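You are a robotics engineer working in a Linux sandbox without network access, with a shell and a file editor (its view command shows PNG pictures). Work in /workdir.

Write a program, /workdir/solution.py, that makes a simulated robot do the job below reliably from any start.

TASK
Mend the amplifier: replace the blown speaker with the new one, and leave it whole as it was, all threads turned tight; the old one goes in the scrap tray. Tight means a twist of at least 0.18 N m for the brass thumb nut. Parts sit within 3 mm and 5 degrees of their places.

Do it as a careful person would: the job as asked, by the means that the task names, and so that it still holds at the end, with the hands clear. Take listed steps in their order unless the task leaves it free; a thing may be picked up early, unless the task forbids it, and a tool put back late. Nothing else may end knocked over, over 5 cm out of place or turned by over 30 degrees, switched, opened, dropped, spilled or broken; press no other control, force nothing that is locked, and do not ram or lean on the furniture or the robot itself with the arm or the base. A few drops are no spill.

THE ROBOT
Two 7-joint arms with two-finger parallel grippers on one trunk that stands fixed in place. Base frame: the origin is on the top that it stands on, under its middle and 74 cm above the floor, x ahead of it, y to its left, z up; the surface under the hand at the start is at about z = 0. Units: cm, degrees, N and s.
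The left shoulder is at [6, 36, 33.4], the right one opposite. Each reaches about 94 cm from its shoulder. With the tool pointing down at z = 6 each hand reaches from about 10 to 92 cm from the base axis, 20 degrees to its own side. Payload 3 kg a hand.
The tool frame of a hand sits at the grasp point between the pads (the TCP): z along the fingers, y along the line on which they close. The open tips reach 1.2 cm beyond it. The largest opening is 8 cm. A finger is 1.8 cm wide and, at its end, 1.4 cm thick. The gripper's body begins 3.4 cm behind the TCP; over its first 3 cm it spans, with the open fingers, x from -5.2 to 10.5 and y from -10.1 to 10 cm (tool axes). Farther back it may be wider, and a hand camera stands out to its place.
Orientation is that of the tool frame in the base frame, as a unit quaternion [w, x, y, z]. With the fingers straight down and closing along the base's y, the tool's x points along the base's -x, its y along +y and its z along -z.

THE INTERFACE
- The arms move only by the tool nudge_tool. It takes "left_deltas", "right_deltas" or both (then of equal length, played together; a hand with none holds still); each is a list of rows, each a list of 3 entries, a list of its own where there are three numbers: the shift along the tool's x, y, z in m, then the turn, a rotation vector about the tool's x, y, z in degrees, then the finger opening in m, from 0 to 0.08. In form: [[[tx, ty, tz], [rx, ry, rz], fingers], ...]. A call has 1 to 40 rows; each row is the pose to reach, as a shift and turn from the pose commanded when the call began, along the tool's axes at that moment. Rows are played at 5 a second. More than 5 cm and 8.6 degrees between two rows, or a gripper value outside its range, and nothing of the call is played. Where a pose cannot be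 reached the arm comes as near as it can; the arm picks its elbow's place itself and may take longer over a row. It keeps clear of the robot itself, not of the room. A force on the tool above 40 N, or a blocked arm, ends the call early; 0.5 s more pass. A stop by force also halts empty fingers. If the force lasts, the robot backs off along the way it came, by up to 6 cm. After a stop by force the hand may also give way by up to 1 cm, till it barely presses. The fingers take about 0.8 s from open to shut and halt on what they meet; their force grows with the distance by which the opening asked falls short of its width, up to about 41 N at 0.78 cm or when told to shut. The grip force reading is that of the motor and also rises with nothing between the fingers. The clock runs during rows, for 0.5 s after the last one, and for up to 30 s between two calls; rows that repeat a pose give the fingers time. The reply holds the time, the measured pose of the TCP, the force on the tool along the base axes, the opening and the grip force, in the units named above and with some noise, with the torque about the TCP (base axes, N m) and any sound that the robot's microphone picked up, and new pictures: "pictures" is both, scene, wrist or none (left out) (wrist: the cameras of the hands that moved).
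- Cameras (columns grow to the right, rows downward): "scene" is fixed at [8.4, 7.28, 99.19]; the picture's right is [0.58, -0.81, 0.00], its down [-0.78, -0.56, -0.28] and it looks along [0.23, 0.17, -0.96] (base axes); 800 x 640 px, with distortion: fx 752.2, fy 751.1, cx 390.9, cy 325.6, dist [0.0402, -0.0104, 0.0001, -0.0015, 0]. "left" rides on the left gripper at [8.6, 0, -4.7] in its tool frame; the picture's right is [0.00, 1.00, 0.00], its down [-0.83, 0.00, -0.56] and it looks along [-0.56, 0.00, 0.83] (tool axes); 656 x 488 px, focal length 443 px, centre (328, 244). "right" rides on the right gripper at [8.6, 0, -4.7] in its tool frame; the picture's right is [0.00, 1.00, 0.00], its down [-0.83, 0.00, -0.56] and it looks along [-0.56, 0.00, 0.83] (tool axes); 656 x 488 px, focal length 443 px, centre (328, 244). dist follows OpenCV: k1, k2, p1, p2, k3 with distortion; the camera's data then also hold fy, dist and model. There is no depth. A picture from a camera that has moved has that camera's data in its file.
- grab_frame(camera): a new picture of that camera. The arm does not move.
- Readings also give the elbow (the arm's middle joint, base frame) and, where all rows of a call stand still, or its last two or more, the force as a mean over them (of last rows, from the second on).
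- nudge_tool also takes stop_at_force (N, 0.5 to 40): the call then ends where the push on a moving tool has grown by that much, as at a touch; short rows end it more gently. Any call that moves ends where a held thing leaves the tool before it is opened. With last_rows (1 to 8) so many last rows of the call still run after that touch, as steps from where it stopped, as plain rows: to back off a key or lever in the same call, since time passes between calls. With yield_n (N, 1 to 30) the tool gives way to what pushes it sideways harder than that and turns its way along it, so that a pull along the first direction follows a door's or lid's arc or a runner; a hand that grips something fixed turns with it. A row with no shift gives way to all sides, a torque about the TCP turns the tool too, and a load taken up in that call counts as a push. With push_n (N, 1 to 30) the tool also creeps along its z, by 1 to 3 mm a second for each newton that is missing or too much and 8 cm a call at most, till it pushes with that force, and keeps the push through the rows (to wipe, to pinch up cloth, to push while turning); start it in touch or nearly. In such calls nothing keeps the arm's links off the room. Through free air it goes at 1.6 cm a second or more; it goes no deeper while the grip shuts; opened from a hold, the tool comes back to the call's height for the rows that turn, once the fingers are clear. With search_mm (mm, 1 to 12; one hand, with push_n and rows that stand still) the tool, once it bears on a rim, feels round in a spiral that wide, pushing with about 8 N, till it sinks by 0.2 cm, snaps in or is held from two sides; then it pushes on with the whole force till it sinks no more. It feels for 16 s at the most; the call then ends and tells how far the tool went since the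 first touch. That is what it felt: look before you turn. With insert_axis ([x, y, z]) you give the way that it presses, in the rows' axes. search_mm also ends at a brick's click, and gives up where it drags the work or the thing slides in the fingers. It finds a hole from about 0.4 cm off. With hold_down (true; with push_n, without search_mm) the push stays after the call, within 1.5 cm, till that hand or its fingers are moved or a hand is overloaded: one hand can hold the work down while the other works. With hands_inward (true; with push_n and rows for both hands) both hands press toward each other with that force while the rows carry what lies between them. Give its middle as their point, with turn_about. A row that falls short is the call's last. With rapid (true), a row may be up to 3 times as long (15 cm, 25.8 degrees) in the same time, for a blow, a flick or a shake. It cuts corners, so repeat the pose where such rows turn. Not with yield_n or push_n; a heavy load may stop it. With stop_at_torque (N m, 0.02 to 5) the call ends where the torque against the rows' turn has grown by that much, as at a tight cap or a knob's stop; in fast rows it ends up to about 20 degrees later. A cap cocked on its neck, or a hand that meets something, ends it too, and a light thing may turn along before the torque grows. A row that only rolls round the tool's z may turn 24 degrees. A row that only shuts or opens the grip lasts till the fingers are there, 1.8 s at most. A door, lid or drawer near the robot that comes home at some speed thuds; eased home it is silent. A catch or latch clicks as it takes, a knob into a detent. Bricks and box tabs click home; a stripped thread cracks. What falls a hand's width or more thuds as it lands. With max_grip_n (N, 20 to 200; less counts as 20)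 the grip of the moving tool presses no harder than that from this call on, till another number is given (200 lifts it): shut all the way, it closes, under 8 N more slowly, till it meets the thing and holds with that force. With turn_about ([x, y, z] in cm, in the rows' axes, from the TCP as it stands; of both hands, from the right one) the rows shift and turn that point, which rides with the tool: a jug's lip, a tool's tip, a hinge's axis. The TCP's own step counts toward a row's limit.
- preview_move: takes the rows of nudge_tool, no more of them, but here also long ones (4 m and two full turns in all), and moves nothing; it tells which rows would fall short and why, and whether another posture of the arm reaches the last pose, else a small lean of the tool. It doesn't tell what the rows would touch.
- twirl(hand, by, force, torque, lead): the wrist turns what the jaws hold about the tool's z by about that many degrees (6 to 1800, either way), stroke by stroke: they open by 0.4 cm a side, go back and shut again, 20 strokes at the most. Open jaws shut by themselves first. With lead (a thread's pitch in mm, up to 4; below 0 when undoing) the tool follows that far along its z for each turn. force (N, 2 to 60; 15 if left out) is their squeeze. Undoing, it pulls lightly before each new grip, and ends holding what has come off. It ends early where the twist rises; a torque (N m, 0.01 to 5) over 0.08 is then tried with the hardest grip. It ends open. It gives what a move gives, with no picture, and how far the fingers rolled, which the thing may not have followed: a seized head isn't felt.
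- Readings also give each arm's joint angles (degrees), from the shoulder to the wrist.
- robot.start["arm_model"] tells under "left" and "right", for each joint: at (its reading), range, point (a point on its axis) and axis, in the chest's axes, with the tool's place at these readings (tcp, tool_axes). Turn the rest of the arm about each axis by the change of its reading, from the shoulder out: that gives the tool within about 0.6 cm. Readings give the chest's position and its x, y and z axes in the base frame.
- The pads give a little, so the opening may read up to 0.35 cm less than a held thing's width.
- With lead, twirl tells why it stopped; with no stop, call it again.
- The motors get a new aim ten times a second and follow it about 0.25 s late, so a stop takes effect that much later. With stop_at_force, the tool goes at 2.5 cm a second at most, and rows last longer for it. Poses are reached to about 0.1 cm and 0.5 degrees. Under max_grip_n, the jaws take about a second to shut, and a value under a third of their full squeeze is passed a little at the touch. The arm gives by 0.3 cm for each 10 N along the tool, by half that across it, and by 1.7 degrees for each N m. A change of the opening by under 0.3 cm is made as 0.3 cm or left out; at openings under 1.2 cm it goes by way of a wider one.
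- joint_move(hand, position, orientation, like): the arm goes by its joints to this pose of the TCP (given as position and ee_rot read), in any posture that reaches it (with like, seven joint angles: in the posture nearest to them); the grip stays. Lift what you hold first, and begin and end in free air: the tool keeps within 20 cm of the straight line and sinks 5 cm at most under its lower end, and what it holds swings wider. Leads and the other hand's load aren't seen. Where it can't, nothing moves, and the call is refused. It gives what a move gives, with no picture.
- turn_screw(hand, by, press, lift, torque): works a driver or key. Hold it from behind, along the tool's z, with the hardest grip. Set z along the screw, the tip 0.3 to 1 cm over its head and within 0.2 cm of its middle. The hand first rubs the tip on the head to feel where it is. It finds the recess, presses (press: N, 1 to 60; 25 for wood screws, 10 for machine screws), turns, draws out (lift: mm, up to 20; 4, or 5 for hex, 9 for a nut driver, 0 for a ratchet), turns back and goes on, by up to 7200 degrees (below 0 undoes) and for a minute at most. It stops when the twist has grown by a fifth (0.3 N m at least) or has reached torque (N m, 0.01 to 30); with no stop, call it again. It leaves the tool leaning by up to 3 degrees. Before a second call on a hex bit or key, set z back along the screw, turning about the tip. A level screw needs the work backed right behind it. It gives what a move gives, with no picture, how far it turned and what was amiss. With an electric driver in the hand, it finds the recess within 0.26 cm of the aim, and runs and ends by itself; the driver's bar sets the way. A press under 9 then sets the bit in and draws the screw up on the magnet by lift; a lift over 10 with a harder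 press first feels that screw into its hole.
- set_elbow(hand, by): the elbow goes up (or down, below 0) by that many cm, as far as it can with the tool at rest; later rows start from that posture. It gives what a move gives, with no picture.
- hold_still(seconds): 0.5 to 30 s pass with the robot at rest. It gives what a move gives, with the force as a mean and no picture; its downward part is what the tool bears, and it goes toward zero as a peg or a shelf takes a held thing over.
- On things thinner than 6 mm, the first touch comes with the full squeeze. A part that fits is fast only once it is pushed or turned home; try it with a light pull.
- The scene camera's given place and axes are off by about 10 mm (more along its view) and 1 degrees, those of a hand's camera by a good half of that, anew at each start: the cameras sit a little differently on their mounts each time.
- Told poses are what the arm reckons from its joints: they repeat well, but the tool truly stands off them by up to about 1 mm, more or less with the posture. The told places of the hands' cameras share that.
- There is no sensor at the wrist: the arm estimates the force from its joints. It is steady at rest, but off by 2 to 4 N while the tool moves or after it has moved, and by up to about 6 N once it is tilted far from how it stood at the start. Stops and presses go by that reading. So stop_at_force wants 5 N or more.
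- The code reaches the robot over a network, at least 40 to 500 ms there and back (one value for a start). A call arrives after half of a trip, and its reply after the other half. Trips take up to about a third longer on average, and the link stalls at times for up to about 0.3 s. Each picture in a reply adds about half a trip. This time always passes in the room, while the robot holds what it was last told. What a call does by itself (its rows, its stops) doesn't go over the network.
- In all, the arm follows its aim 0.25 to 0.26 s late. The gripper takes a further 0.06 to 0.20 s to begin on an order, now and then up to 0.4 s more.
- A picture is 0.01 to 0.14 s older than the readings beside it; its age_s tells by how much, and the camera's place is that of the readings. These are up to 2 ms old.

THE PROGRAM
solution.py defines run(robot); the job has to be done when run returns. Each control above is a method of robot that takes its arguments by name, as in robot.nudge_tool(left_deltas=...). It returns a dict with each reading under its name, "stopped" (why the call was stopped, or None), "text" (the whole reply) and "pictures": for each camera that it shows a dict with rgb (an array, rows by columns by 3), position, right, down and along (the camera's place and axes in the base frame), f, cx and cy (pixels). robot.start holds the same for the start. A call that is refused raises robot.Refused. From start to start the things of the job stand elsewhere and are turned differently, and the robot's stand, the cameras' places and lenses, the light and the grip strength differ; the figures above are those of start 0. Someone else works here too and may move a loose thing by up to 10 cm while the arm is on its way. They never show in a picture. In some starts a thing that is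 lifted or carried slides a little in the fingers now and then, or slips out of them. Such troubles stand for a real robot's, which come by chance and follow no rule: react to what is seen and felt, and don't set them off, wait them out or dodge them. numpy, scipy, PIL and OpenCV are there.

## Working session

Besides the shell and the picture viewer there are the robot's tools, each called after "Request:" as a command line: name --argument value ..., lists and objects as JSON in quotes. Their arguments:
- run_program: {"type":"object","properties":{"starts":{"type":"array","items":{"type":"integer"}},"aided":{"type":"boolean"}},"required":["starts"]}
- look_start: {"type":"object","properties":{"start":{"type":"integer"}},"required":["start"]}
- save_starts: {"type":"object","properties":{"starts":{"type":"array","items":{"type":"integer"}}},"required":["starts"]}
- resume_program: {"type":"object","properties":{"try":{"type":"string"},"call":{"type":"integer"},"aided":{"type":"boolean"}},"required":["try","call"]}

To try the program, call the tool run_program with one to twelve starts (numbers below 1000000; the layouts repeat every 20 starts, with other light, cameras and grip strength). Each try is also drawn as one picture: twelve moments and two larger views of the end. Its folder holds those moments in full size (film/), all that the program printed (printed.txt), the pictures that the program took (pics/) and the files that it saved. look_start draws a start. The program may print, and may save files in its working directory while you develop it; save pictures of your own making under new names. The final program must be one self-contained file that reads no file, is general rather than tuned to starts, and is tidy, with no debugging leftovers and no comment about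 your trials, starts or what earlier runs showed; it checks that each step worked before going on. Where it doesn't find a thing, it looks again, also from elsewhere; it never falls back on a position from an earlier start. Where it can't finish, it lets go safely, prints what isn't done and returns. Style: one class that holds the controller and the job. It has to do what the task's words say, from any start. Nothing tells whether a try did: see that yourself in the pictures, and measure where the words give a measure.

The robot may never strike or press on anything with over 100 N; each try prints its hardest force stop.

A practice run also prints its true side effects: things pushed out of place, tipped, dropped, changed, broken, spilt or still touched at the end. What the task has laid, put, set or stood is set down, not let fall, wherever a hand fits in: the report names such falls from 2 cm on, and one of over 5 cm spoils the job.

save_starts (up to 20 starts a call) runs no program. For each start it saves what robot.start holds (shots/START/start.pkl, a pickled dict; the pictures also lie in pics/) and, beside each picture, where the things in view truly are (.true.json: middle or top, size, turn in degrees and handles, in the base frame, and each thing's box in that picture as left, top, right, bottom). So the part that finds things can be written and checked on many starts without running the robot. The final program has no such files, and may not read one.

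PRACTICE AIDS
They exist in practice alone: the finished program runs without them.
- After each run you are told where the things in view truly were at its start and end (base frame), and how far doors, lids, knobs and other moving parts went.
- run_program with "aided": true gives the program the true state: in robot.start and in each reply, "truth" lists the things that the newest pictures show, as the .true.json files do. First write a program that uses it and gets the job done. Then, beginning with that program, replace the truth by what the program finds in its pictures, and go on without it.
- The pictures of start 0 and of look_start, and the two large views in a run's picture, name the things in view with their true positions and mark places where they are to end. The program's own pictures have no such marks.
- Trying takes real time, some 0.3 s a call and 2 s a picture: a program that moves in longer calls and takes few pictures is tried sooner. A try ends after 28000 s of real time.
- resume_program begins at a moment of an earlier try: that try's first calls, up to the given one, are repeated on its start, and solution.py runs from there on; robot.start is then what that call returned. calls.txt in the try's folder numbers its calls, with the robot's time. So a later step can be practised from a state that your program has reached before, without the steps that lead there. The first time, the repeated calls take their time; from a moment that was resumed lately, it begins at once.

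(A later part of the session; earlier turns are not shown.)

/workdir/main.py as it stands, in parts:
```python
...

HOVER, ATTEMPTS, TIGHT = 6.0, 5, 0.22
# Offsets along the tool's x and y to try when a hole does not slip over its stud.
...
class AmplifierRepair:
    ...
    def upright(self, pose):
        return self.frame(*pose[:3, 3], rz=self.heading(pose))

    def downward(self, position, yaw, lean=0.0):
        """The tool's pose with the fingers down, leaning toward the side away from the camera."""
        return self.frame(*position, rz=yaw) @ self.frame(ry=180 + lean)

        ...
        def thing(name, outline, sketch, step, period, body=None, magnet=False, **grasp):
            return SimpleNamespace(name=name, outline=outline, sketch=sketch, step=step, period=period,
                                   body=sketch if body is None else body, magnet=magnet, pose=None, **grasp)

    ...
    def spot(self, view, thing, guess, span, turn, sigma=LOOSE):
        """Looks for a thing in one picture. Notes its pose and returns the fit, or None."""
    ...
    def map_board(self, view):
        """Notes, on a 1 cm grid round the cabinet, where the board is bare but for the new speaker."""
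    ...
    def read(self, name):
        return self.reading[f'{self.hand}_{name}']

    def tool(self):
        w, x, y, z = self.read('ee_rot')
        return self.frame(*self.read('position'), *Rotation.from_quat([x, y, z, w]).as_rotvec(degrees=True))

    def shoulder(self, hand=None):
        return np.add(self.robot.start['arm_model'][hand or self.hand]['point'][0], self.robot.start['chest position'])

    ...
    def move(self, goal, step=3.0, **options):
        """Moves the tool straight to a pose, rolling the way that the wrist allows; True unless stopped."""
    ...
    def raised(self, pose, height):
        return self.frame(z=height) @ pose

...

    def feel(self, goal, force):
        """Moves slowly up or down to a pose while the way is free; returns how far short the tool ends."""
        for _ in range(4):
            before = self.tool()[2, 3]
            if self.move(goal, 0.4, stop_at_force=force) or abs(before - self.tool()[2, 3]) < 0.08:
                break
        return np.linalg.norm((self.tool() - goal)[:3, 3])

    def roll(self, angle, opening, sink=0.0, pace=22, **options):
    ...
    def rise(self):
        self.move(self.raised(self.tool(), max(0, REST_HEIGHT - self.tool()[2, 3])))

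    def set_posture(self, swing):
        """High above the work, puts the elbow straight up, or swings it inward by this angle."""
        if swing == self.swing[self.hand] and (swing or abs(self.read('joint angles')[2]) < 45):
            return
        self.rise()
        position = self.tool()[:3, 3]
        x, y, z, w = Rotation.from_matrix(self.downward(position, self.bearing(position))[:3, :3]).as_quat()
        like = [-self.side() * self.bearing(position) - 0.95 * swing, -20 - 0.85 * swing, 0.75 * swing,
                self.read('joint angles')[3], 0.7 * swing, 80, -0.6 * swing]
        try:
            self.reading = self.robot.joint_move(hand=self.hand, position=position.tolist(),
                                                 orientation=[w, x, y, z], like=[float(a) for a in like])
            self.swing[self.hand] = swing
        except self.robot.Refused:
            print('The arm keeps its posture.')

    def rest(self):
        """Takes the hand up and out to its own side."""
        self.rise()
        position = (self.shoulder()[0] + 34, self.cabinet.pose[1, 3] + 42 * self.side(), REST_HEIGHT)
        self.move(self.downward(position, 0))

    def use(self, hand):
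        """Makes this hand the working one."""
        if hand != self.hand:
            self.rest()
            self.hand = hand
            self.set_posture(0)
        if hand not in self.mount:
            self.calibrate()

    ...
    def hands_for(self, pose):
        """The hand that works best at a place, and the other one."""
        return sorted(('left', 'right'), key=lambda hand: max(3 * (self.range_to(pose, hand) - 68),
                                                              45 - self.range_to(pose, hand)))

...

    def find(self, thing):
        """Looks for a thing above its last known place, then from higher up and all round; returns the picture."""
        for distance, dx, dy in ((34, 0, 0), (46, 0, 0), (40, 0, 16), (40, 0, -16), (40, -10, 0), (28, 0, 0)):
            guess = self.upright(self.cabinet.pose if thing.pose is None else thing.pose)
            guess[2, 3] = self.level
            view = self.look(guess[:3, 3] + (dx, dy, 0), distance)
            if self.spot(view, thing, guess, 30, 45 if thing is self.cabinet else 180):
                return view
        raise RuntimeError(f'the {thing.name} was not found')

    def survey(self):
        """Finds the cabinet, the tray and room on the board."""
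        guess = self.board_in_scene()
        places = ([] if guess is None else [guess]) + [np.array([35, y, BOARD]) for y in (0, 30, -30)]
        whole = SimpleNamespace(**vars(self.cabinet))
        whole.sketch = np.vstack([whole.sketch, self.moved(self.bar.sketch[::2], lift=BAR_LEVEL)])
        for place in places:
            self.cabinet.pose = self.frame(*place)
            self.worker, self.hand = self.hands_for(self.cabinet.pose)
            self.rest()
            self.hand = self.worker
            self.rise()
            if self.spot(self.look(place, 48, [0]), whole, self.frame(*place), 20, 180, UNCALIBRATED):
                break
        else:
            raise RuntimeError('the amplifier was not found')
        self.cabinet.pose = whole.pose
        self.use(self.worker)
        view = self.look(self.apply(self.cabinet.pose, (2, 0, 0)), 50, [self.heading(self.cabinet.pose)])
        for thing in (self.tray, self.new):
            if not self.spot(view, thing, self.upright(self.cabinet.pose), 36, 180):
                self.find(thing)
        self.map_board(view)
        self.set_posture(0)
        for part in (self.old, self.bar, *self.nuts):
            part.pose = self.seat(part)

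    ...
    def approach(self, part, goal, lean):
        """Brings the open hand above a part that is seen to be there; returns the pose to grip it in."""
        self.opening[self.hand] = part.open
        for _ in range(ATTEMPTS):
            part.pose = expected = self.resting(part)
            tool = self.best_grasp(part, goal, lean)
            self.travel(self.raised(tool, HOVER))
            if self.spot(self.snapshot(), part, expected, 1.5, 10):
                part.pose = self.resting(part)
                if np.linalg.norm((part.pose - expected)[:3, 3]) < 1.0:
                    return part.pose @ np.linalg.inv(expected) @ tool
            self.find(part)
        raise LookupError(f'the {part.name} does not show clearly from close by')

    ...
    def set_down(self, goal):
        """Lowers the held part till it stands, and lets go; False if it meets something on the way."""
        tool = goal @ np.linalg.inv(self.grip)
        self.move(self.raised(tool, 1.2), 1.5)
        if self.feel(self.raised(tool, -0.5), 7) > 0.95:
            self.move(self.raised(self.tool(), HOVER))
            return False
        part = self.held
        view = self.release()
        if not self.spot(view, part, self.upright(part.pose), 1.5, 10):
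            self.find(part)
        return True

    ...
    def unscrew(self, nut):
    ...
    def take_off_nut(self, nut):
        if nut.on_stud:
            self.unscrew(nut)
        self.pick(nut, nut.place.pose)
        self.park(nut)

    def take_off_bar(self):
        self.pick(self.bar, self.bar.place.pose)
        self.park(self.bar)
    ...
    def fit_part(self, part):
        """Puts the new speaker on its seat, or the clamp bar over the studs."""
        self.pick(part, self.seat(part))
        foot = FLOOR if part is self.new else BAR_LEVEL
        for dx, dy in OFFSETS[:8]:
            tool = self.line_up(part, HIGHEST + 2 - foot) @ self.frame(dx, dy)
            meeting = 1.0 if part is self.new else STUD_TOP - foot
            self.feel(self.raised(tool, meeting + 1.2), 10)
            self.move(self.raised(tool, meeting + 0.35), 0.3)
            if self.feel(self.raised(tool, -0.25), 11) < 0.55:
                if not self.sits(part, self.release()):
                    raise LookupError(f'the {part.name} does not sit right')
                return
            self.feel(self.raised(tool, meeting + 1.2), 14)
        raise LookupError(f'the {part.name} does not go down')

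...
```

```bash
cd /workdir && cp main.py dev/main_v3.py && python - <<'E'
s=open('main.py').read()
def rep(a,b,n=1):
    global s
    assert s.count(a)==n,(a,s.count(a)); s=s.replace(a,b)

# survey
rep("""            self.worker, self.hand = self.hands_for(self.cabinet.pose)
            self.rest()
            self.hand = self.worker
            self.rise()
""","""            looker, self.hand = self.hands_for(self.cabinet.pose)
            self.rest()
            self.hand = looker
            self.rise()
""")
rep("""        self.cabinet.pose = whole.pose
        self.use(self.worker)
""","""        self.cabinet.pose = whole.pose
        self.worker = self.hands_for(whole.pose)[0]
        self.use(self.worker)
""")
rep("""            if not self.spot(view, thing, self.upright(self.cabinet.pose), 36, 180):
                self.find(thing)
        self.map_board(view)
        self.set_posture(0)
""","""            if not self.spot(view, thing, self.upright(self.cabinet.pose), 36, thing.period / 2):
                self.find(thing, thing.period / 2)
        self.map_board(view)
        self.rest()
""")
rep("    def find(self, thing):","    def find(self, thing, turn=180):")
rep("45 if thing is self.cabinet else 180)","45 if thing is self.cabinet else turn)")

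# posture
rep("""        if swing == self.swing[self.hand] and (swing or abs(self.read('joint angles')[2]) < 45):
            return
""","")
rep("""        except self.robot.Refused:
            print('The arm keeps its posture.')
""","""        except self.robot.Refused as refusal:
            print(f'The arm keeps its posture: {refusal}')

    def keep_swing(self):
        \"\"\"Lowers a swung elbow that has crept up again.\"\"\"
        excess = self.read('elbow')[2] - self.shoulder()[2] - 22
        if self.swing[self.hand] and excess > 2:
            self.reading = self.robot.set_elbow(hand=self.hand, by=-float(excess))
""")
rep("""        self.move(self.downward(position, 0))

""","""        self.move(self.downward(position, 0))
        if self.swing[self.hand] or abs(self.read('joint angles')[2]) > 45:
            self.set_posture(0)

""")
rep("""            self.hand = hand
            self.set_posture(0)
""","""            self.hand = hand
""")
rep("""            self.feel(self.raised(tool, meeting + 1.2), 10)
""","""            self.feel(self.raised(tool, meeting + 1.2), 10)
            self.keep_swing()
""")

# gentler touch
rep("""    def feel(self, goal, force):
        \"\"\"Moves slowly up or down to a pose while the way is free; returns how far short the tool ends.\"\"\"
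        for _ in range(4):
            before = self.tool()[2, 3]
            if self.move(goal, 0.4, stop_at_force=force) or abs(before - self.tool()[2, 3]) < 0.08:
                break
        return np.linalg.norm((self.tool() - goal)[:3, 3])
""","""    def feel(self, goal, force, overshoot=0.0):
        \"\"\"Moves slowly up or down to a pose while the way is free; returns how far short the tool ends.

        With an overshoot, a touch is expected at the pose, and the tool creeps up to so far past it.
        \"\"\"
        for _ in range(4):
            before = self.tool()[2, 3]
            free = self.move(self.raised(goal, -overshoot), 0.2 if overshoot else 0.4, stop_at_force=force)
            short = (self.tool()[2, 3] - goal[2, 3]) * np.sign(before - goal[2, 3])
            if free or short < 0.15 or abs(before - self.tool()[2, 3]) < 0.08:
                break
        return short
""")
rep("""        self.move(self.raised(tool, 1.2), 1.5)
        if self.feel(self.raised(tool, -0.5), 7) > 0.95:
""","""        self.move(self.raised(tool, 1.0), 1.0)
        if self.feel(tool, 7, 0.5) > 0.45:
""")
rep("if self.feel(self.raised(tool, -0.25), 11) < 0.55:","if self.feel(tool, 11, 0.25) < 0.3:")

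# retries
rep("HOVER, ATTEMPTS, TIGHT = 6.0, 5, 0.22","HOVER, ATTEMPTS, TIGHT = 6.0, 10, 0.22")
rep("""        self.opening[self.hand] = part.open
        for _ in range(ATTEMPTS):
""","""        self.opening[self.hand] = part.open
        for _ in range(4):
""")
rep("""        if nut.on_stud:
            self.unscrew(nut)
        self.pick""","""        if nut.on_stud:
            self.unscrew(nut)
        elif self.held is None:
            self.find(nut)
            if np.linalg.norm((nut.pose - nut.place.pose)[:3, 3]) < 0.7:
                return
        self.pick""")
open('main.py','w').write(s)
E
grep -n "self.feel(" main.py; python - <<'E'
import re,glob
for f in sorted(glob.glob('/workdir/runs/01[567]*/log.txt')):
    o=[]
    for l in open(f):
        m=re.match(r'   # grip (\w+ \w+) \[(.*?)\]\[(.*?)\]',l)
        if m:
            p=list(map(float,m[2].split())); r=list(map(float,m[3].split())); rise={'thumb nut':1.5,'clamp bar':1.4}.get(m[1],4.45)
            if p[0]>-2 and (abs(p[0])>.24 or abs(p[2]-rise)>.2 or max(abs(r[0]),abs(r[1]))>1.5): o.append((m[1][:9],p,r[:2]))
    if o: print(f.split('/')[3],o[:3])
E
```

```text
744:        if self.feel(tool, 8) < 0.35:
755:        if self.feel(self.raised(self.tool(), 2.8), 14) > 0.5:
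797:        if self.feel(tool, 7, 0.5) > 0.45:
874:                if self.feel(self.round_nut(nut, level, yaw), 8) < 0.35:
910:            self.feel(self.raised(self.tool(), 1.5), 12)
983:            self.feel(self.raised(tool, meeting + 1.2), 10)
986:            if self.feel(tool, 11, 0.25) < 0.3:
990:            self.feel(self.raised(tool, meeting + 1.2), 14)
015_start1 [('thumb nut', [-0.6, -0.07, 1.87], [-0.1, -0.2]), ('thumb nut', [-0.54, -0.05, 1.85], [-0.1, -0.5]), ('thumb nut', [-0.55, -0.05, 1.84], [-0.1, -0.3])]
015_start14 [('thumb nut', [-0.68, -0.03, 1.89], [0.6, -0.1])]
016_start22 [('thumb nut', [-0.03, -0.04, 1.46], [1.0, -2.2])]
017_start28 [('clamp bar', [0.25, 0.05, 1.54], [-0.1, 0.1])]
017_start32 [('clamp bar', [-0.01, -0.02, 1.65], [-0.0, -0.0])]
017_start34 [('clamp bar', [0.34, -0.0, 1.4], [0.0, -0.2])]
017_start36 [('thumb nut', [0.26, -0.03, 1.83], [-0.0, -0.1]), ('clamp bar', [0.03, -0.03, 1.97], [0.2, -0.4])]
017_start39 [('clamp bar', [0.23, -0.01, 1.64], [0.1, -0.5]), ('clamp bar', [0.22, -0.03, 1.64], [-0.4, -1.6]), ('clamp bar', [0.23, 0.0, 1.7], [-0.5, -1.6])]
```

```bash
cd /workdir && wc -l main.py && sed -n 1,400p main.py
```

```text
1083 main.py
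"""Replaces the blown speaker of the amplifier with the new one.

Things are found by fitting their outlines to the edges in the hand cameras' pictures.
Lengths are in cm and angles in degrees; a pose is a 4 x 4 matrix in the base frame.
"""
from types import SimpleNamespace

import cv2
import numpy as np
from scipy.optimize import least_squares
from scipy.spatial.transform import Rotation

# How the colour changes across an edge, from a thing's inside to its outside.
BRIGHTER, DARKER, ANY = (1 / 3, 1 / 3, 1 / 3), (-1 / 3, -1 / 3, -1 / 3), (0, 0, 0)
BLUER, REDDER, GREENER, LESS_BLUE = (-1, 0, 1), (1, 0, -1), (-1, 1, 0), (0, 0, -1)

# The amplifier, measured from the middle of the speaker's seat at the level of the work board.
FLOOR, BAR_LEVEL, NUT_LEVEL, THREAD_START, STUD_TOP = 1.2, 6.2, 7.1, 7.7, 8.1
STUD_Y, PITCH = 6.8, 0.1
BOARD, TRAY_FLOOR, HIGHEST = 0.9, 0.4, 8.3

# The hand, in the tool frame.
CAMERA_AT, CAMERA_LEAN = np.array([8.6, 0, -4.7]), 34.2
TIP, PALM, FLANGE = 1.2, 3.4, 20.7
HAND_CORNERS = [(x, y, -PALM) for x in (-5.2, 10.5) for y in (-10.1, 10.1)] + [
    (x, y, -FLANGE) for x in (-5, 5) for y in (-5, 5)]
STROKE, ROLL_RANGE, WRIST_MIDDLE, REST_HEIGHT = 270, 145, -45, 38
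# Nearer to its shoulder than this, an upright hand needs the elbow swung inward by so much.
CRAMPED, SWING = 32.5, 50
UP, NOWHERE = np.array([0.0, 0.0, 1.0]), np.empty((0, 3))

# How freely a fit may change x, y, z and the turns about them.
LOOSE = np.array([1.0, 1.0, 0.3, 1.0, 1.0, 5.0])
STEADY = np.array([0.25, 0.25, 0.05, 0.2, 0.2, 0.6])
IN_HAND = np.array([0.3, 0.3, 0.2, 2.0, 2.0, 3.0])
UNCALIBRATED = np.array([1.0, 1.0, 1.0, 1.5, 1.5, 3.0])

HOVER, ATTEMPTS, TIGHT = 6.0, 10, 0.22
# Offsets along the tool's x and y to try when a hole does not slip over its stud.
OFFSETS = [(0, 0)] + [(side * radius * np.cos(angle), side * radius * np.sin(angle))
                      for radius, count in ((0.13, 2), (0.25, 4))
                      for angle in np.linspace(0, np.pi, count, endpoint=False) for side in (1, -1)]


class AmplifierRepair:
    """Controls the two arms and does the job."""

    def __init__(self, robot):
        self.robot = robot
        self.reading = robot.start
        self.hand = self.worker = 'right'
        self.opening = {hand: min(8.0, robot.start[hand + '_finger_gap']) for hand in ('left', 'right')}
        self.swing = {'left': 0, 'right': 0}
        self.mount = {}
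        self.levels = {}
        self.held = None
        self.grip = None
        self.board = None
        self.front = np.inf
        self.to_do = []
        self.make_things()

    # ------------------------------------------------------------------ geometry

    @staticmethod
    def frame(x=0.0, y=0.0, z=0.0, rx=0.0, ry=0.0, rz=0.0):
        pose = np.eye(4)
        pose[:3, :3] = Rotation.from_rotvec([rx, ry, rz], degrees=True).as_matrix()
        pose[:3, 3] = x, y, z
        return pose

    @staticmethod
    def apply(pose, points):
        return np.asarray(points) @ pose[:3, :3].T + pose[:3, 3]

    @staticmethod
    def heading(pose):
        return np.degrees(np.arctan2(-pose[0, 1], pose[1, 1]))

    @staticmethod
    def tilt(pose):
        return np.degrees(np.arccos(min(1.0, abs(pose[2, 2]))))

    @staticmethod
    def wrap(angle, period=360):
        return (angle + period / 2) % period - period / 2

    def upright(self, pose):
        return self.frame(*pose[:3, 3], rz=self.heading(pose))

    def downward(self, position, yaw, lean=0.0):
        """The tool's pose with the fingers down, leaning toward the side away from the camera."""
        return self.frame(*position, rz=yaw) @ self.frame(ry=180 + lean)

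    # ------------------------------------------------------------------ outlines
    # A row of an outline: x, y, top, foot, outward normal (2), slope, edge radius, colour change (3).
    # Where a side faces the camera, its edge is seen at the foot, otherwise at the top.

    @staticmethod
    def circle(radius, top, foot, change, count, y=0.0, rounded=0.0):
        angles = np.linspace(0, 2 * np.pi, count, endpoint=False)
        return np.array([[radius * c, y + radius * s, top, foot, c, s, 0, rounded, *change]
                         for c, s in zip(np.cos(angles), np.sin(angles))])

    @staticmethod
    def line(start, end, change, count, depth=0.0, rounded=0.0):
        """A straight edge whose outside lies to the right."""
        dx, dy, dz = np.subtract(end, start) / np.hypot(end[0] - start[0], end[1] - start[1])
        return np.array([[x, y, z, z - depth, dy, -dx, dz, rounded, *change]
                         for x, y, z in np.linspace(start, end, count)])

    def box(self, near, far, half, top, foot, change, corner, spacing, rounded=0.0):
        sides = [((far, corner - half), (far, half - corner)), ((far - corner, half), (near + corner, half)),
                 ((near, half - corner), (near, corner - half)), ((near + corner, -half), (far - corner, -half))]
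        return np.vstack([self.line((*a, top), (*b, top), change, max(5, int(np.hypot(*np.subtract(a, b)) / spacing)),
                                    top - foot, rounded) for a, b in sides])

    @staticmethod
    def moved(outline, angle=0.0, lift=0.0):
        turn = Rotation.from_euler('z', angle, degrees=True).as_matrix()[:2, :2]
        return np.c_[outline[:, :2] @ turn.T, outline[:, 2:4] + lift, outline[:, 4:6] @ turn.T, outline[:, 6:]]

    def make_things(self):
        """Describes each thing: its outline, a coarser one to search with, and how it is gripped."""
        def thing(name, outline, sketch, step, period, body=None, magnet=False, **grasp):
            return SimpleNamespace(name=name, outline=outline, sketch=sketch, step=step, period=period,
                                   body=sketch if body is None else body, magnet=magnet, pose=None, **grasp)

        bar = self.box(-1.11, 1.11, 8.17, 0.9, 0, REDDER, 0.5, 0.5, 0.07)
        holes = [self.circle(-0.315, 0.9, 0.9, LESS_BLUE, 16, y) for y in (-STUD_Y, STUD_Y)]
        self.bar = thing('clamp bar', np.vstack([bar, *holes]), bar[::2], 0.5, 180,
                         rise=1.4, width=2.13, open=3.6, squeeze=1.0)

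        nut = self.circle(1.285, 1.2, 0, BLUER, 48, rounded=0.08)
        self.nuts = [thing('thumb nut', np.vstack([nut, self.circle(-0.31, 1.2, 1.2, DARKER, 16)]), nut[::2], 0.25, 0,
                           rise=1.5, width=2.4, open=3.6, squeeze=1.5, stud=y, on_stud=True) for y in (-STUD_Y, STUD_Y)]

        rim = self.box(-5.9, 9.9, 10.4, 6.6, 6.6, BRIGHTER, 0.5, 0.5)
        walls = self.box(-7.085, 11.085, 11.585, 6.6, 0, GREENER, 1.2, 0.9, 0.5)
        self.cabinet = thing('cabinet', np.vstack([rim, walls]), np.vstack([rim[::5], walls[::3]]), 0.8, 360,
                             np.vstack([rim, self.box(-7.085, 11.085, 11.585, 6.6, 0, ANY, 0.2, 0.5)]))

        tray = self.box(-8, 8, 8, 2.2, 0, GREENER, 1.5, 0.8, 0.3)
        self.tray = thing('scrap tray', tray, tray[::2], 0.8, 90, self.box(-8, 8, 8, 2.2, 0, ANY, 0.3, 0.4))

        cap = self.circle(2.475, 5, 5, DARKER, 36)
        window = np.vstack([self.circle(4.56, 0.45, 0.45, BRIGHTER, 72)[4:9],
                            self.line((4.3, 0.81, 0.98), (3.0, 0.81, 2.23), DARKER, 5),
                            self.moved(self.line((3.0, -0.81, 2.23), (4.3, -0.81, 0.98), DARKER, 5), 60)])
        windows = np.vstack([self.moved(window, 60 * k) for k in range(6)])
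        speaker = np.vstack([cap, windows, self.circle(5.15, 0.45, 0, ANY, 36)[2:-1]])
        self.old, self.new = (thing(name, speaker, np.vstack([cap[::2], windows[::2]]), 0.4, 60, speaker, magnet=True,
                                    rise=4.45, width=5.4, open=7.4, squeeze=0.0)
                              for name in ('blown speaker', 'new speaker'))
        block = self.box(3.8, 5.4, 1.31, 1.2, 1.2, DARKER, 0.15, 0.2)
        self.terminal = block[(block[:, 0] < 4.6) & (abs(block[:, 1]) > 0.85)]

    def is_nut(self, thing):
        return any(thing is nut for nut in self.nuts)

    # ------------------------------------------------------------------ vision

    def view_of(self, picture, tool, gap):
        axes = np.array([picture['right'], picture['down'], picture['along']], float).T
        told = np.eye(4)
        told[:3, :3], told[:3, 3] = Rotation.from_matrix(axes).as_matrix(), self.apply(tool, CAMERA_AT)
        image = cv2.GaussianBlur(picture['rgb'].astype(np.float32), (0, 0), 0.7)
        return SimpleNamespace(image=image, log=np.log(cv2.GaussianBlur(image, (0, 0), 1.0) + 15), told=told,
                               camera=told @ self.frame(*self.mount.get(self.hand, np.zeros(6))),
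                               f=picture['f'], centre=np.array([picture['cx'], picture['cy']]),
                               tool=tool, gap=gap)

    @staticmethod
    def project(view, points, camera=None):
        camera = view.camera if camera is None else camera
        local = (points - camera[:3, 3]) @ camera[:3, :3]
        return local[..., :2] / np.maximum(local[..., 2:], 0.5) * view.f + view.centre

    @staticmethod
    def sample(image, pixels):
        """The nearest pixels' values, and which of them lie in the picture."""
        index = np.floor(pixels).astype(int)
        kept = np.clip(index, 2, np.array(image.shape[1::-1]) - 3)
        return image[kept[..., 1], kept[..., 0]], (kept == index).all(-1)

    def unhidden(self, view, thing):
        """The part of the picture where neither the fingers nor another held thing is in the way."""
        solids = [self.apply(view.tool, [(x, side * (view.gap / 2 + y), z) for x in (-1, 1)
                                         for y, z in ((0, TIP), (1.5, TIP), (0, -PALM), (3.2, -PALM))])
                  for side in (-1, 1)]
        if self.held is not None and self.held is not thing:
            rows = self.held.outline
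            solids.append(self.apply(view.tool @ self.grip, np.vstack([rows[:, [0, 1, 2]], rows[:, [0, 1, 3]]])))
        mask = np.ones(view.image.shape[:2], np.uint8)
        for solid in solids:
            cv2.fillConvexPoly(mask, cv2.convexHull(self.project(view, solid).astype(np.int32)), 0)
        return cv2.erode(mask, np.ones((11, 11), np.uint8))

    def edge_points(self, view, thing, outline, pose):
        """The outline's points as this view sees them, in the thing's frame, and which a magnet doesn't hide."""
        eye = self.apply(np.linalg.inv(pose), view.camera[:3, 3])
        normals, radius = outline[:, 4:6], outline[:, 7]
        slant = np.arctan2(((eye[:2] - outline[:, :2]) * normals).sum(1), eye[2] - outline[:, 2])
        heights = np.where(slant > 0, outline[:, 3] + radius, outline[:, 2] - radius) - radius * np.sin(slant)
        points = np.c_[outline[:, :2] - normals * (radius * (1 - np.cos(slant)))[:, None], heights]
        clear = np.ones(len(points), bool)
        for level in (3.0, 3.9, 4.8) if thing.magnet else ():
            passing = points + (eye - points) * ((level - heights) / (eye[2] - heights))[:, None]
            clear &= (heights > level) | (np.hypot(passing[:, 0], passing[:, 1]) > 2.85)
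        return points, clear

    def scores(self, view, mask, outline, pose, shifts, probe):
        """How well the colour changes across the outline agree with the picture, for each shift."""
        normals = outline[:, 4:6] @ pose[:3, :2].T
        tops = self.apply(pose, outline[:, :3]) + shifts[:, None]
        facing = ((view.camera[:3, 3] - tops) * normals).sum(-1) > 0
        points = tops + (facing * (outline[:, 3] - outline[:, 2]))[..., None] * pose[:3, 2]
        outer, inner = (self.project(view, points + side * probe * normals) for side in (1, -1))
        change = ((self.sample(view.log, outer)[0] - self.sample(view.log, inner)[0]) * outline[:, 8:]).sum(-1)
        free, inside = self.sample(mask, (outer + inner) / 2)
        seen = inside & (free > 0)
        return (np.tanh(change / 0.3) * seen).sum(1) / np.maximum(seen.sum(1), 0.7 * len(outline))

    def search(self, view, thing, pose, span, turn, step, count=1):
        """The best poses on a level grid round the given one, within span cm and turn degrees."""
        mask = self.unhidden(view, thing)
        grid = step * np.arange(-int(span / step), int(span / step) + 1)
        shifts = np.array([(x, y, 0) for x in grid for y in grid])
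        if span > 3:
            shifts = shifts[self.sample(mask, self.project(view, pose[:3, 3] + shifts))[1]]
        if not len(shifts):
            return []
        outline = thing.sketch if step >= thing.step else thing.outline
        turn = min(turn, thing.period / 2)
        notch = np.degrees(1.3 * step / np.hypot(*outline[:, :2].T).max())
        angles = np.linspace(-turn, turn, 2 * int(np.ceil(turn / notch)) + 1)
        table = np.array([self.scores(view, mask, outline, pose @ self.frame(rz=angle), shifts, 0.7 * step)
                          for angle in angles])
        found = []
        for _ in range(count):
            i, j = np.unravel_index(table.argmax(), table.shape)
            found.append(self.frame(*shifts[j]) @ pose @ self.frame(rz=angles[i]))
            table[:, np.linalg.norm(shifts - shifts[j], axis=1) < 2] = -1
        return found

    def edges(self, view, mask, thing, outline, pose, reach):
        """Looks for each outline point's edge up to reach pixels to either side of it."""
        local, clear = self.edge_points(view, thing, outline, pose)
        pixels = self.project(view, self.apply(pose, local))
        along = np.c_[-outline[:, 5], outline[:, 4], outline[:, 6]]
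        tangents = self.project(view, self.apply(pose, local + 0.01 * along)) - pixels
        tangents /= np.linalg.norm(tangents, axis=1, keepdims=True) + 1e-9
        normals = np.c_[-tangents[:, 1], tangents[:, 0]]
        steps = np.arange(-reach - 1.5, reach + 1.6, 0.5)
        profile = 0
        for side in (-1.5, 0, 1.5):
            at = (pixels + side * tangents - 0.5)[:, None] + steps[:, None] * normals[:, None]
            profile = profile + cv2.remap(view.image, at.astype(np.float32), None, cv2.INTER_LINEAR,
                                          borderMode=cv2.BORDER_REPLICATE) / 3
        slope = profile[:, 2:] - profile[:, :-2]
        strength = np.where(outline[:, 8:].any(1, keepdims=True), (slope * outline[:, None, 8:]).sum(-1),
                            np.linalg.norm(slope, axis=-1) / 1.7)
        peak = strength[:, 1:-1].argmax(1) + 1
        before, top, after = (strength[np.arange(len(peak)), peak + k] for k in (-1, 0, 1))
        shift = steps[peak + 1] + 0.25 * (before - after) / np.minimum(before - 2 * top + after, -1e-6)
        free, inside = self.sample(mask, pixels)
        seen = clear & inside & (free > 0)
        hit = seen & (top > 2.5) & (top >= before) & (top >= after)
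        return SimpleNamespace(view=view, points=local[hit], pixels=(pixels + shift[:, None] * normals)[hit],
                               normals=normals[hit], seen=seen.sum())

    def misses(self, edges, pose, camera=None):
        pixels = self.project(edges.view, self.apply(pose, edges.points), camera)
        return ((pixels - edges.pixels) * edges.normals).sum(1)

    @staticmethod
    def soften(misses, scale):
        """Residuals in which stray edges count little."""
        return np.sign(misses) * np.sqrt(np.log1p((misses / scale) ** 2))

    def fit(self, view, thing, pose, slack, sigma):
        """Refines a pose that is within slack cm; sigma tells how freely each of its six values may change."""
        outline, mask = thing.outline, self.unhidden(view, thing)
        distance = np.median(np.linalg.norm(self.apply(pose, outline[:, :3]) - view.camera[:3, 3], axis=1))
        pixel = distance / view.f
        change = np.zeros(6)
        for reach in np.round(np.geomspace(max(3.0, slack / pixel), 2.0, 4)):
            edges = self.edges(view, mask, thing, outline, pose @ self.frame(*change), reach)
            scale = max(0.8, reach / 4)
            change = least_squares(
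                lambda c: np.r_[0.5 * self.soften(self.misses(edges, pose @ self.frame(*c)), scale), c / sigma],
                change, x_scale=sigma, max_nfev=12).x
        pose = pose @ self.frame(*change)
        close = (abs(self.misses(edges, pose)) < 1.0 + 0.015 / pixel).sum()
        return SimpleNamespace(pose=pose, edges=edges, share=close / max(edges.seen, 0.3 * len(outline)))

    def label_is_red(self, view, pose):
        label = self.apply(pose, self.circle(1.8, 5, 5, ANY, 24)[:, :3])
        colours = self.sample(view.log, self.project(view, label))[0]
        return np.median(colours[:, 0] - colours[:, 1]) > 0.6

    def with_terminal(self, view, speaker, pose):
        """The speaker's pose turned to the spoke that bears the terminal block, or None if that doesn't show."""
        mask = self.unhidden(view, speaker)
        poses = [pose @ self.frame(rz=60 * k) for k in range(6)]
        marks = np.array([self.scores(view, mask, self.terminal, each, np.zeros((1, 3)), 0.2)[0] for each in poses])
        best, second = np.sort(marks)[:-3:-1]
        return poses[marks.argmax()] if best > 0.5 and best - second > 0.25 else None

    def spot(self, view, thing, guess, span, turn, sigma=LOOSE):
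        """Looks for a thing in one picture. Notes its pose and returns the fit, or None."""
        rough = self.search(view, thing, guess, span, turn, thing.step, 3 if span > 3 else 1)
        for pose in [self.search(view, thing, each, thing.step, 2, thing.step / 3)[0] for each in rough] + [guess]:
            fit = self.fit(view, thing, pose, thing.step / 2, sigma)
            if fit.share < 0.5:
                continue
            if self.is_nut(thing) and any(other is not thing and other.pose is not None
                                          and np.linalg.norm((other.pose - fit.pose)[:3, 3]) < 1.5
                                          for other in self.nuts):
                continue
            if thing.magnet and self.label_is_red(view, fit.pose) != (thing is self.old):
                continue
            thing.pose = fit.pose
            if thing is self.new and turn > 30:
                turned = self.with_terminal(view, thing, fit.pose)
                if turned is None:
                    return None
                thing.pose = turned
            return fit
        return None

    def spot_cabinet(self, view):
        """Follows the small shifts of the cabinet; False if it isn't where it was."""
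        standing = self.frame(*self.cabinet.pose[:2, 3], self.level, rz=self.heading(self.cabinet.pose))
        fit = self.fit(view, self.cabinet, standing, 0.3, STEADY)
        if fit.share > 0.45:
            self.cabinet.pose = fit.pose
        return fit.share > 0.45

    def measure_grip(self, view):
        """Notes how the held part lies in the fingers."""
        part, expected = self.held, view.tool @ self.grip
        fits = [self.fit(view, part, expected, 0.15, IN_HAND)]
        for drop in (0.0, 0.4, -0.4):
            pose = self.search(view, part, self.frame(z=-drop) @ expected, 0.9, 6, 0.12)[0]
            fits.append(self.fit(view, part, pose, 0.2, IN_HAND))
        best = max(fits, key=lambda fit: fit.share - 0.3 * np.linalg.norm((fit.pose - expected)[:3, 3]))
        if best.share < 0.4:
            raise LookupError(f'the {part.name} does not lie in the fingers as it should')
        pose = self.upright(best.pose) if self.tilt(best.pose) < 2 else best.pose
        if self.is_nut(part):  # so small a thing tells its distance poorly
            sight = (pose - view.camera)[:3, 3] / np.linalg.norm((pose - view.camera)[:3, 3])
            pose = self.frame(*(sight * ((expected - pose)[:3, 3] @ sight))) @ pose
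        self.grip = np.linalg.inv(view.tool) @ pose

    def board_in_scene(self):
        """The middle of what the scene camera shows of the green board, or None."""
        picture = self.robot.start['pictures']['scene']
        view = self.view_of(picture, np.eye(4), 0)
        view.camera[:3, 3] = picture['position']
        points = np.array([(x, y, BOARD) for x in range(10, 80) for y in range(-60, 61)])
        colours, inside = self.sample(view.log, self.project(view, points))
        green = inside & (colours[:, 1] - colours[:, 0] > 0.2) & (colours[:, 1] > colours[:, 2] - 0.05)
        return np.median(points[green], axis=0) if green.sum() > 100 else None

    def map_board(self, view):
        """Notes, on a 1 cm grid round the cabinet, where the board is bare but for the new speaker."""
        def hue(points):
            colours, inside = self.sample(view.log, self.project(view, self.apply(self.cabinet.pose, points)))
            return colours[..., 1:] - colours[..., :1], inside

        green = np.median(hue(self.box(-9, 13, 13.5, 0, 0, ANY, 0, 1.0)[:, :3])[0], axis=0)
        grid = np.array([[(x, y, 0) for y in range(-40, 41)] for x in range(-40, 41)])
        hues, inside = hue(grid)
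        bare = inside & (np.linalg.norm(hues - green, axis=-1) < 0.3)
        bare = cv2.morphologyEx(bare.astype(np.uint8), cv2.MORPH_OPEN, np.ones((3, 3), np.uint8))
        whole = cv2.fillConvexPoly(bare.copy(), cv2.convexHull(cv2.findNonZero(bare)), 1)
        bare |= whole & (np.linalg.norm(self.apply(self.cabinet.pose, grid) - self.new.pose[:3, 3], axis=-1) < 9)
        self.board = SimpleNamespace(bare=bare, pose=self.upright(self.cabinet.pose) @ self.frame(-40.5, -40.5))
        self.front = np.percentile(self.apply(self.cabinet.pose, grid[bare > 0])[:, 0], 99)

    # ------------------------------------------------------------------ controller

    @property
    def level(self):
        """The height of the work board, as the working arm reckons it."""
        return self.levels.get(self.hand, BOARD)

    def read(self, name):
        return self.reading[f'{self.hand}_{name}']

    def tool(self):
        w, x, y, z = self.read('ee_rot')
        return self.frame(*self.read('position'), *Rotation.from_quat([x, y, z, w]).as_rotvec(degrees=True))

    def shoulder(self, hand=None):
        return np.add(self.robot.start['arm_model'][hand or self.hand]['point'][0], self.robot.start['chest position'])

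    def side(self):
        return 1 if self.hand == 'left' else -1
```

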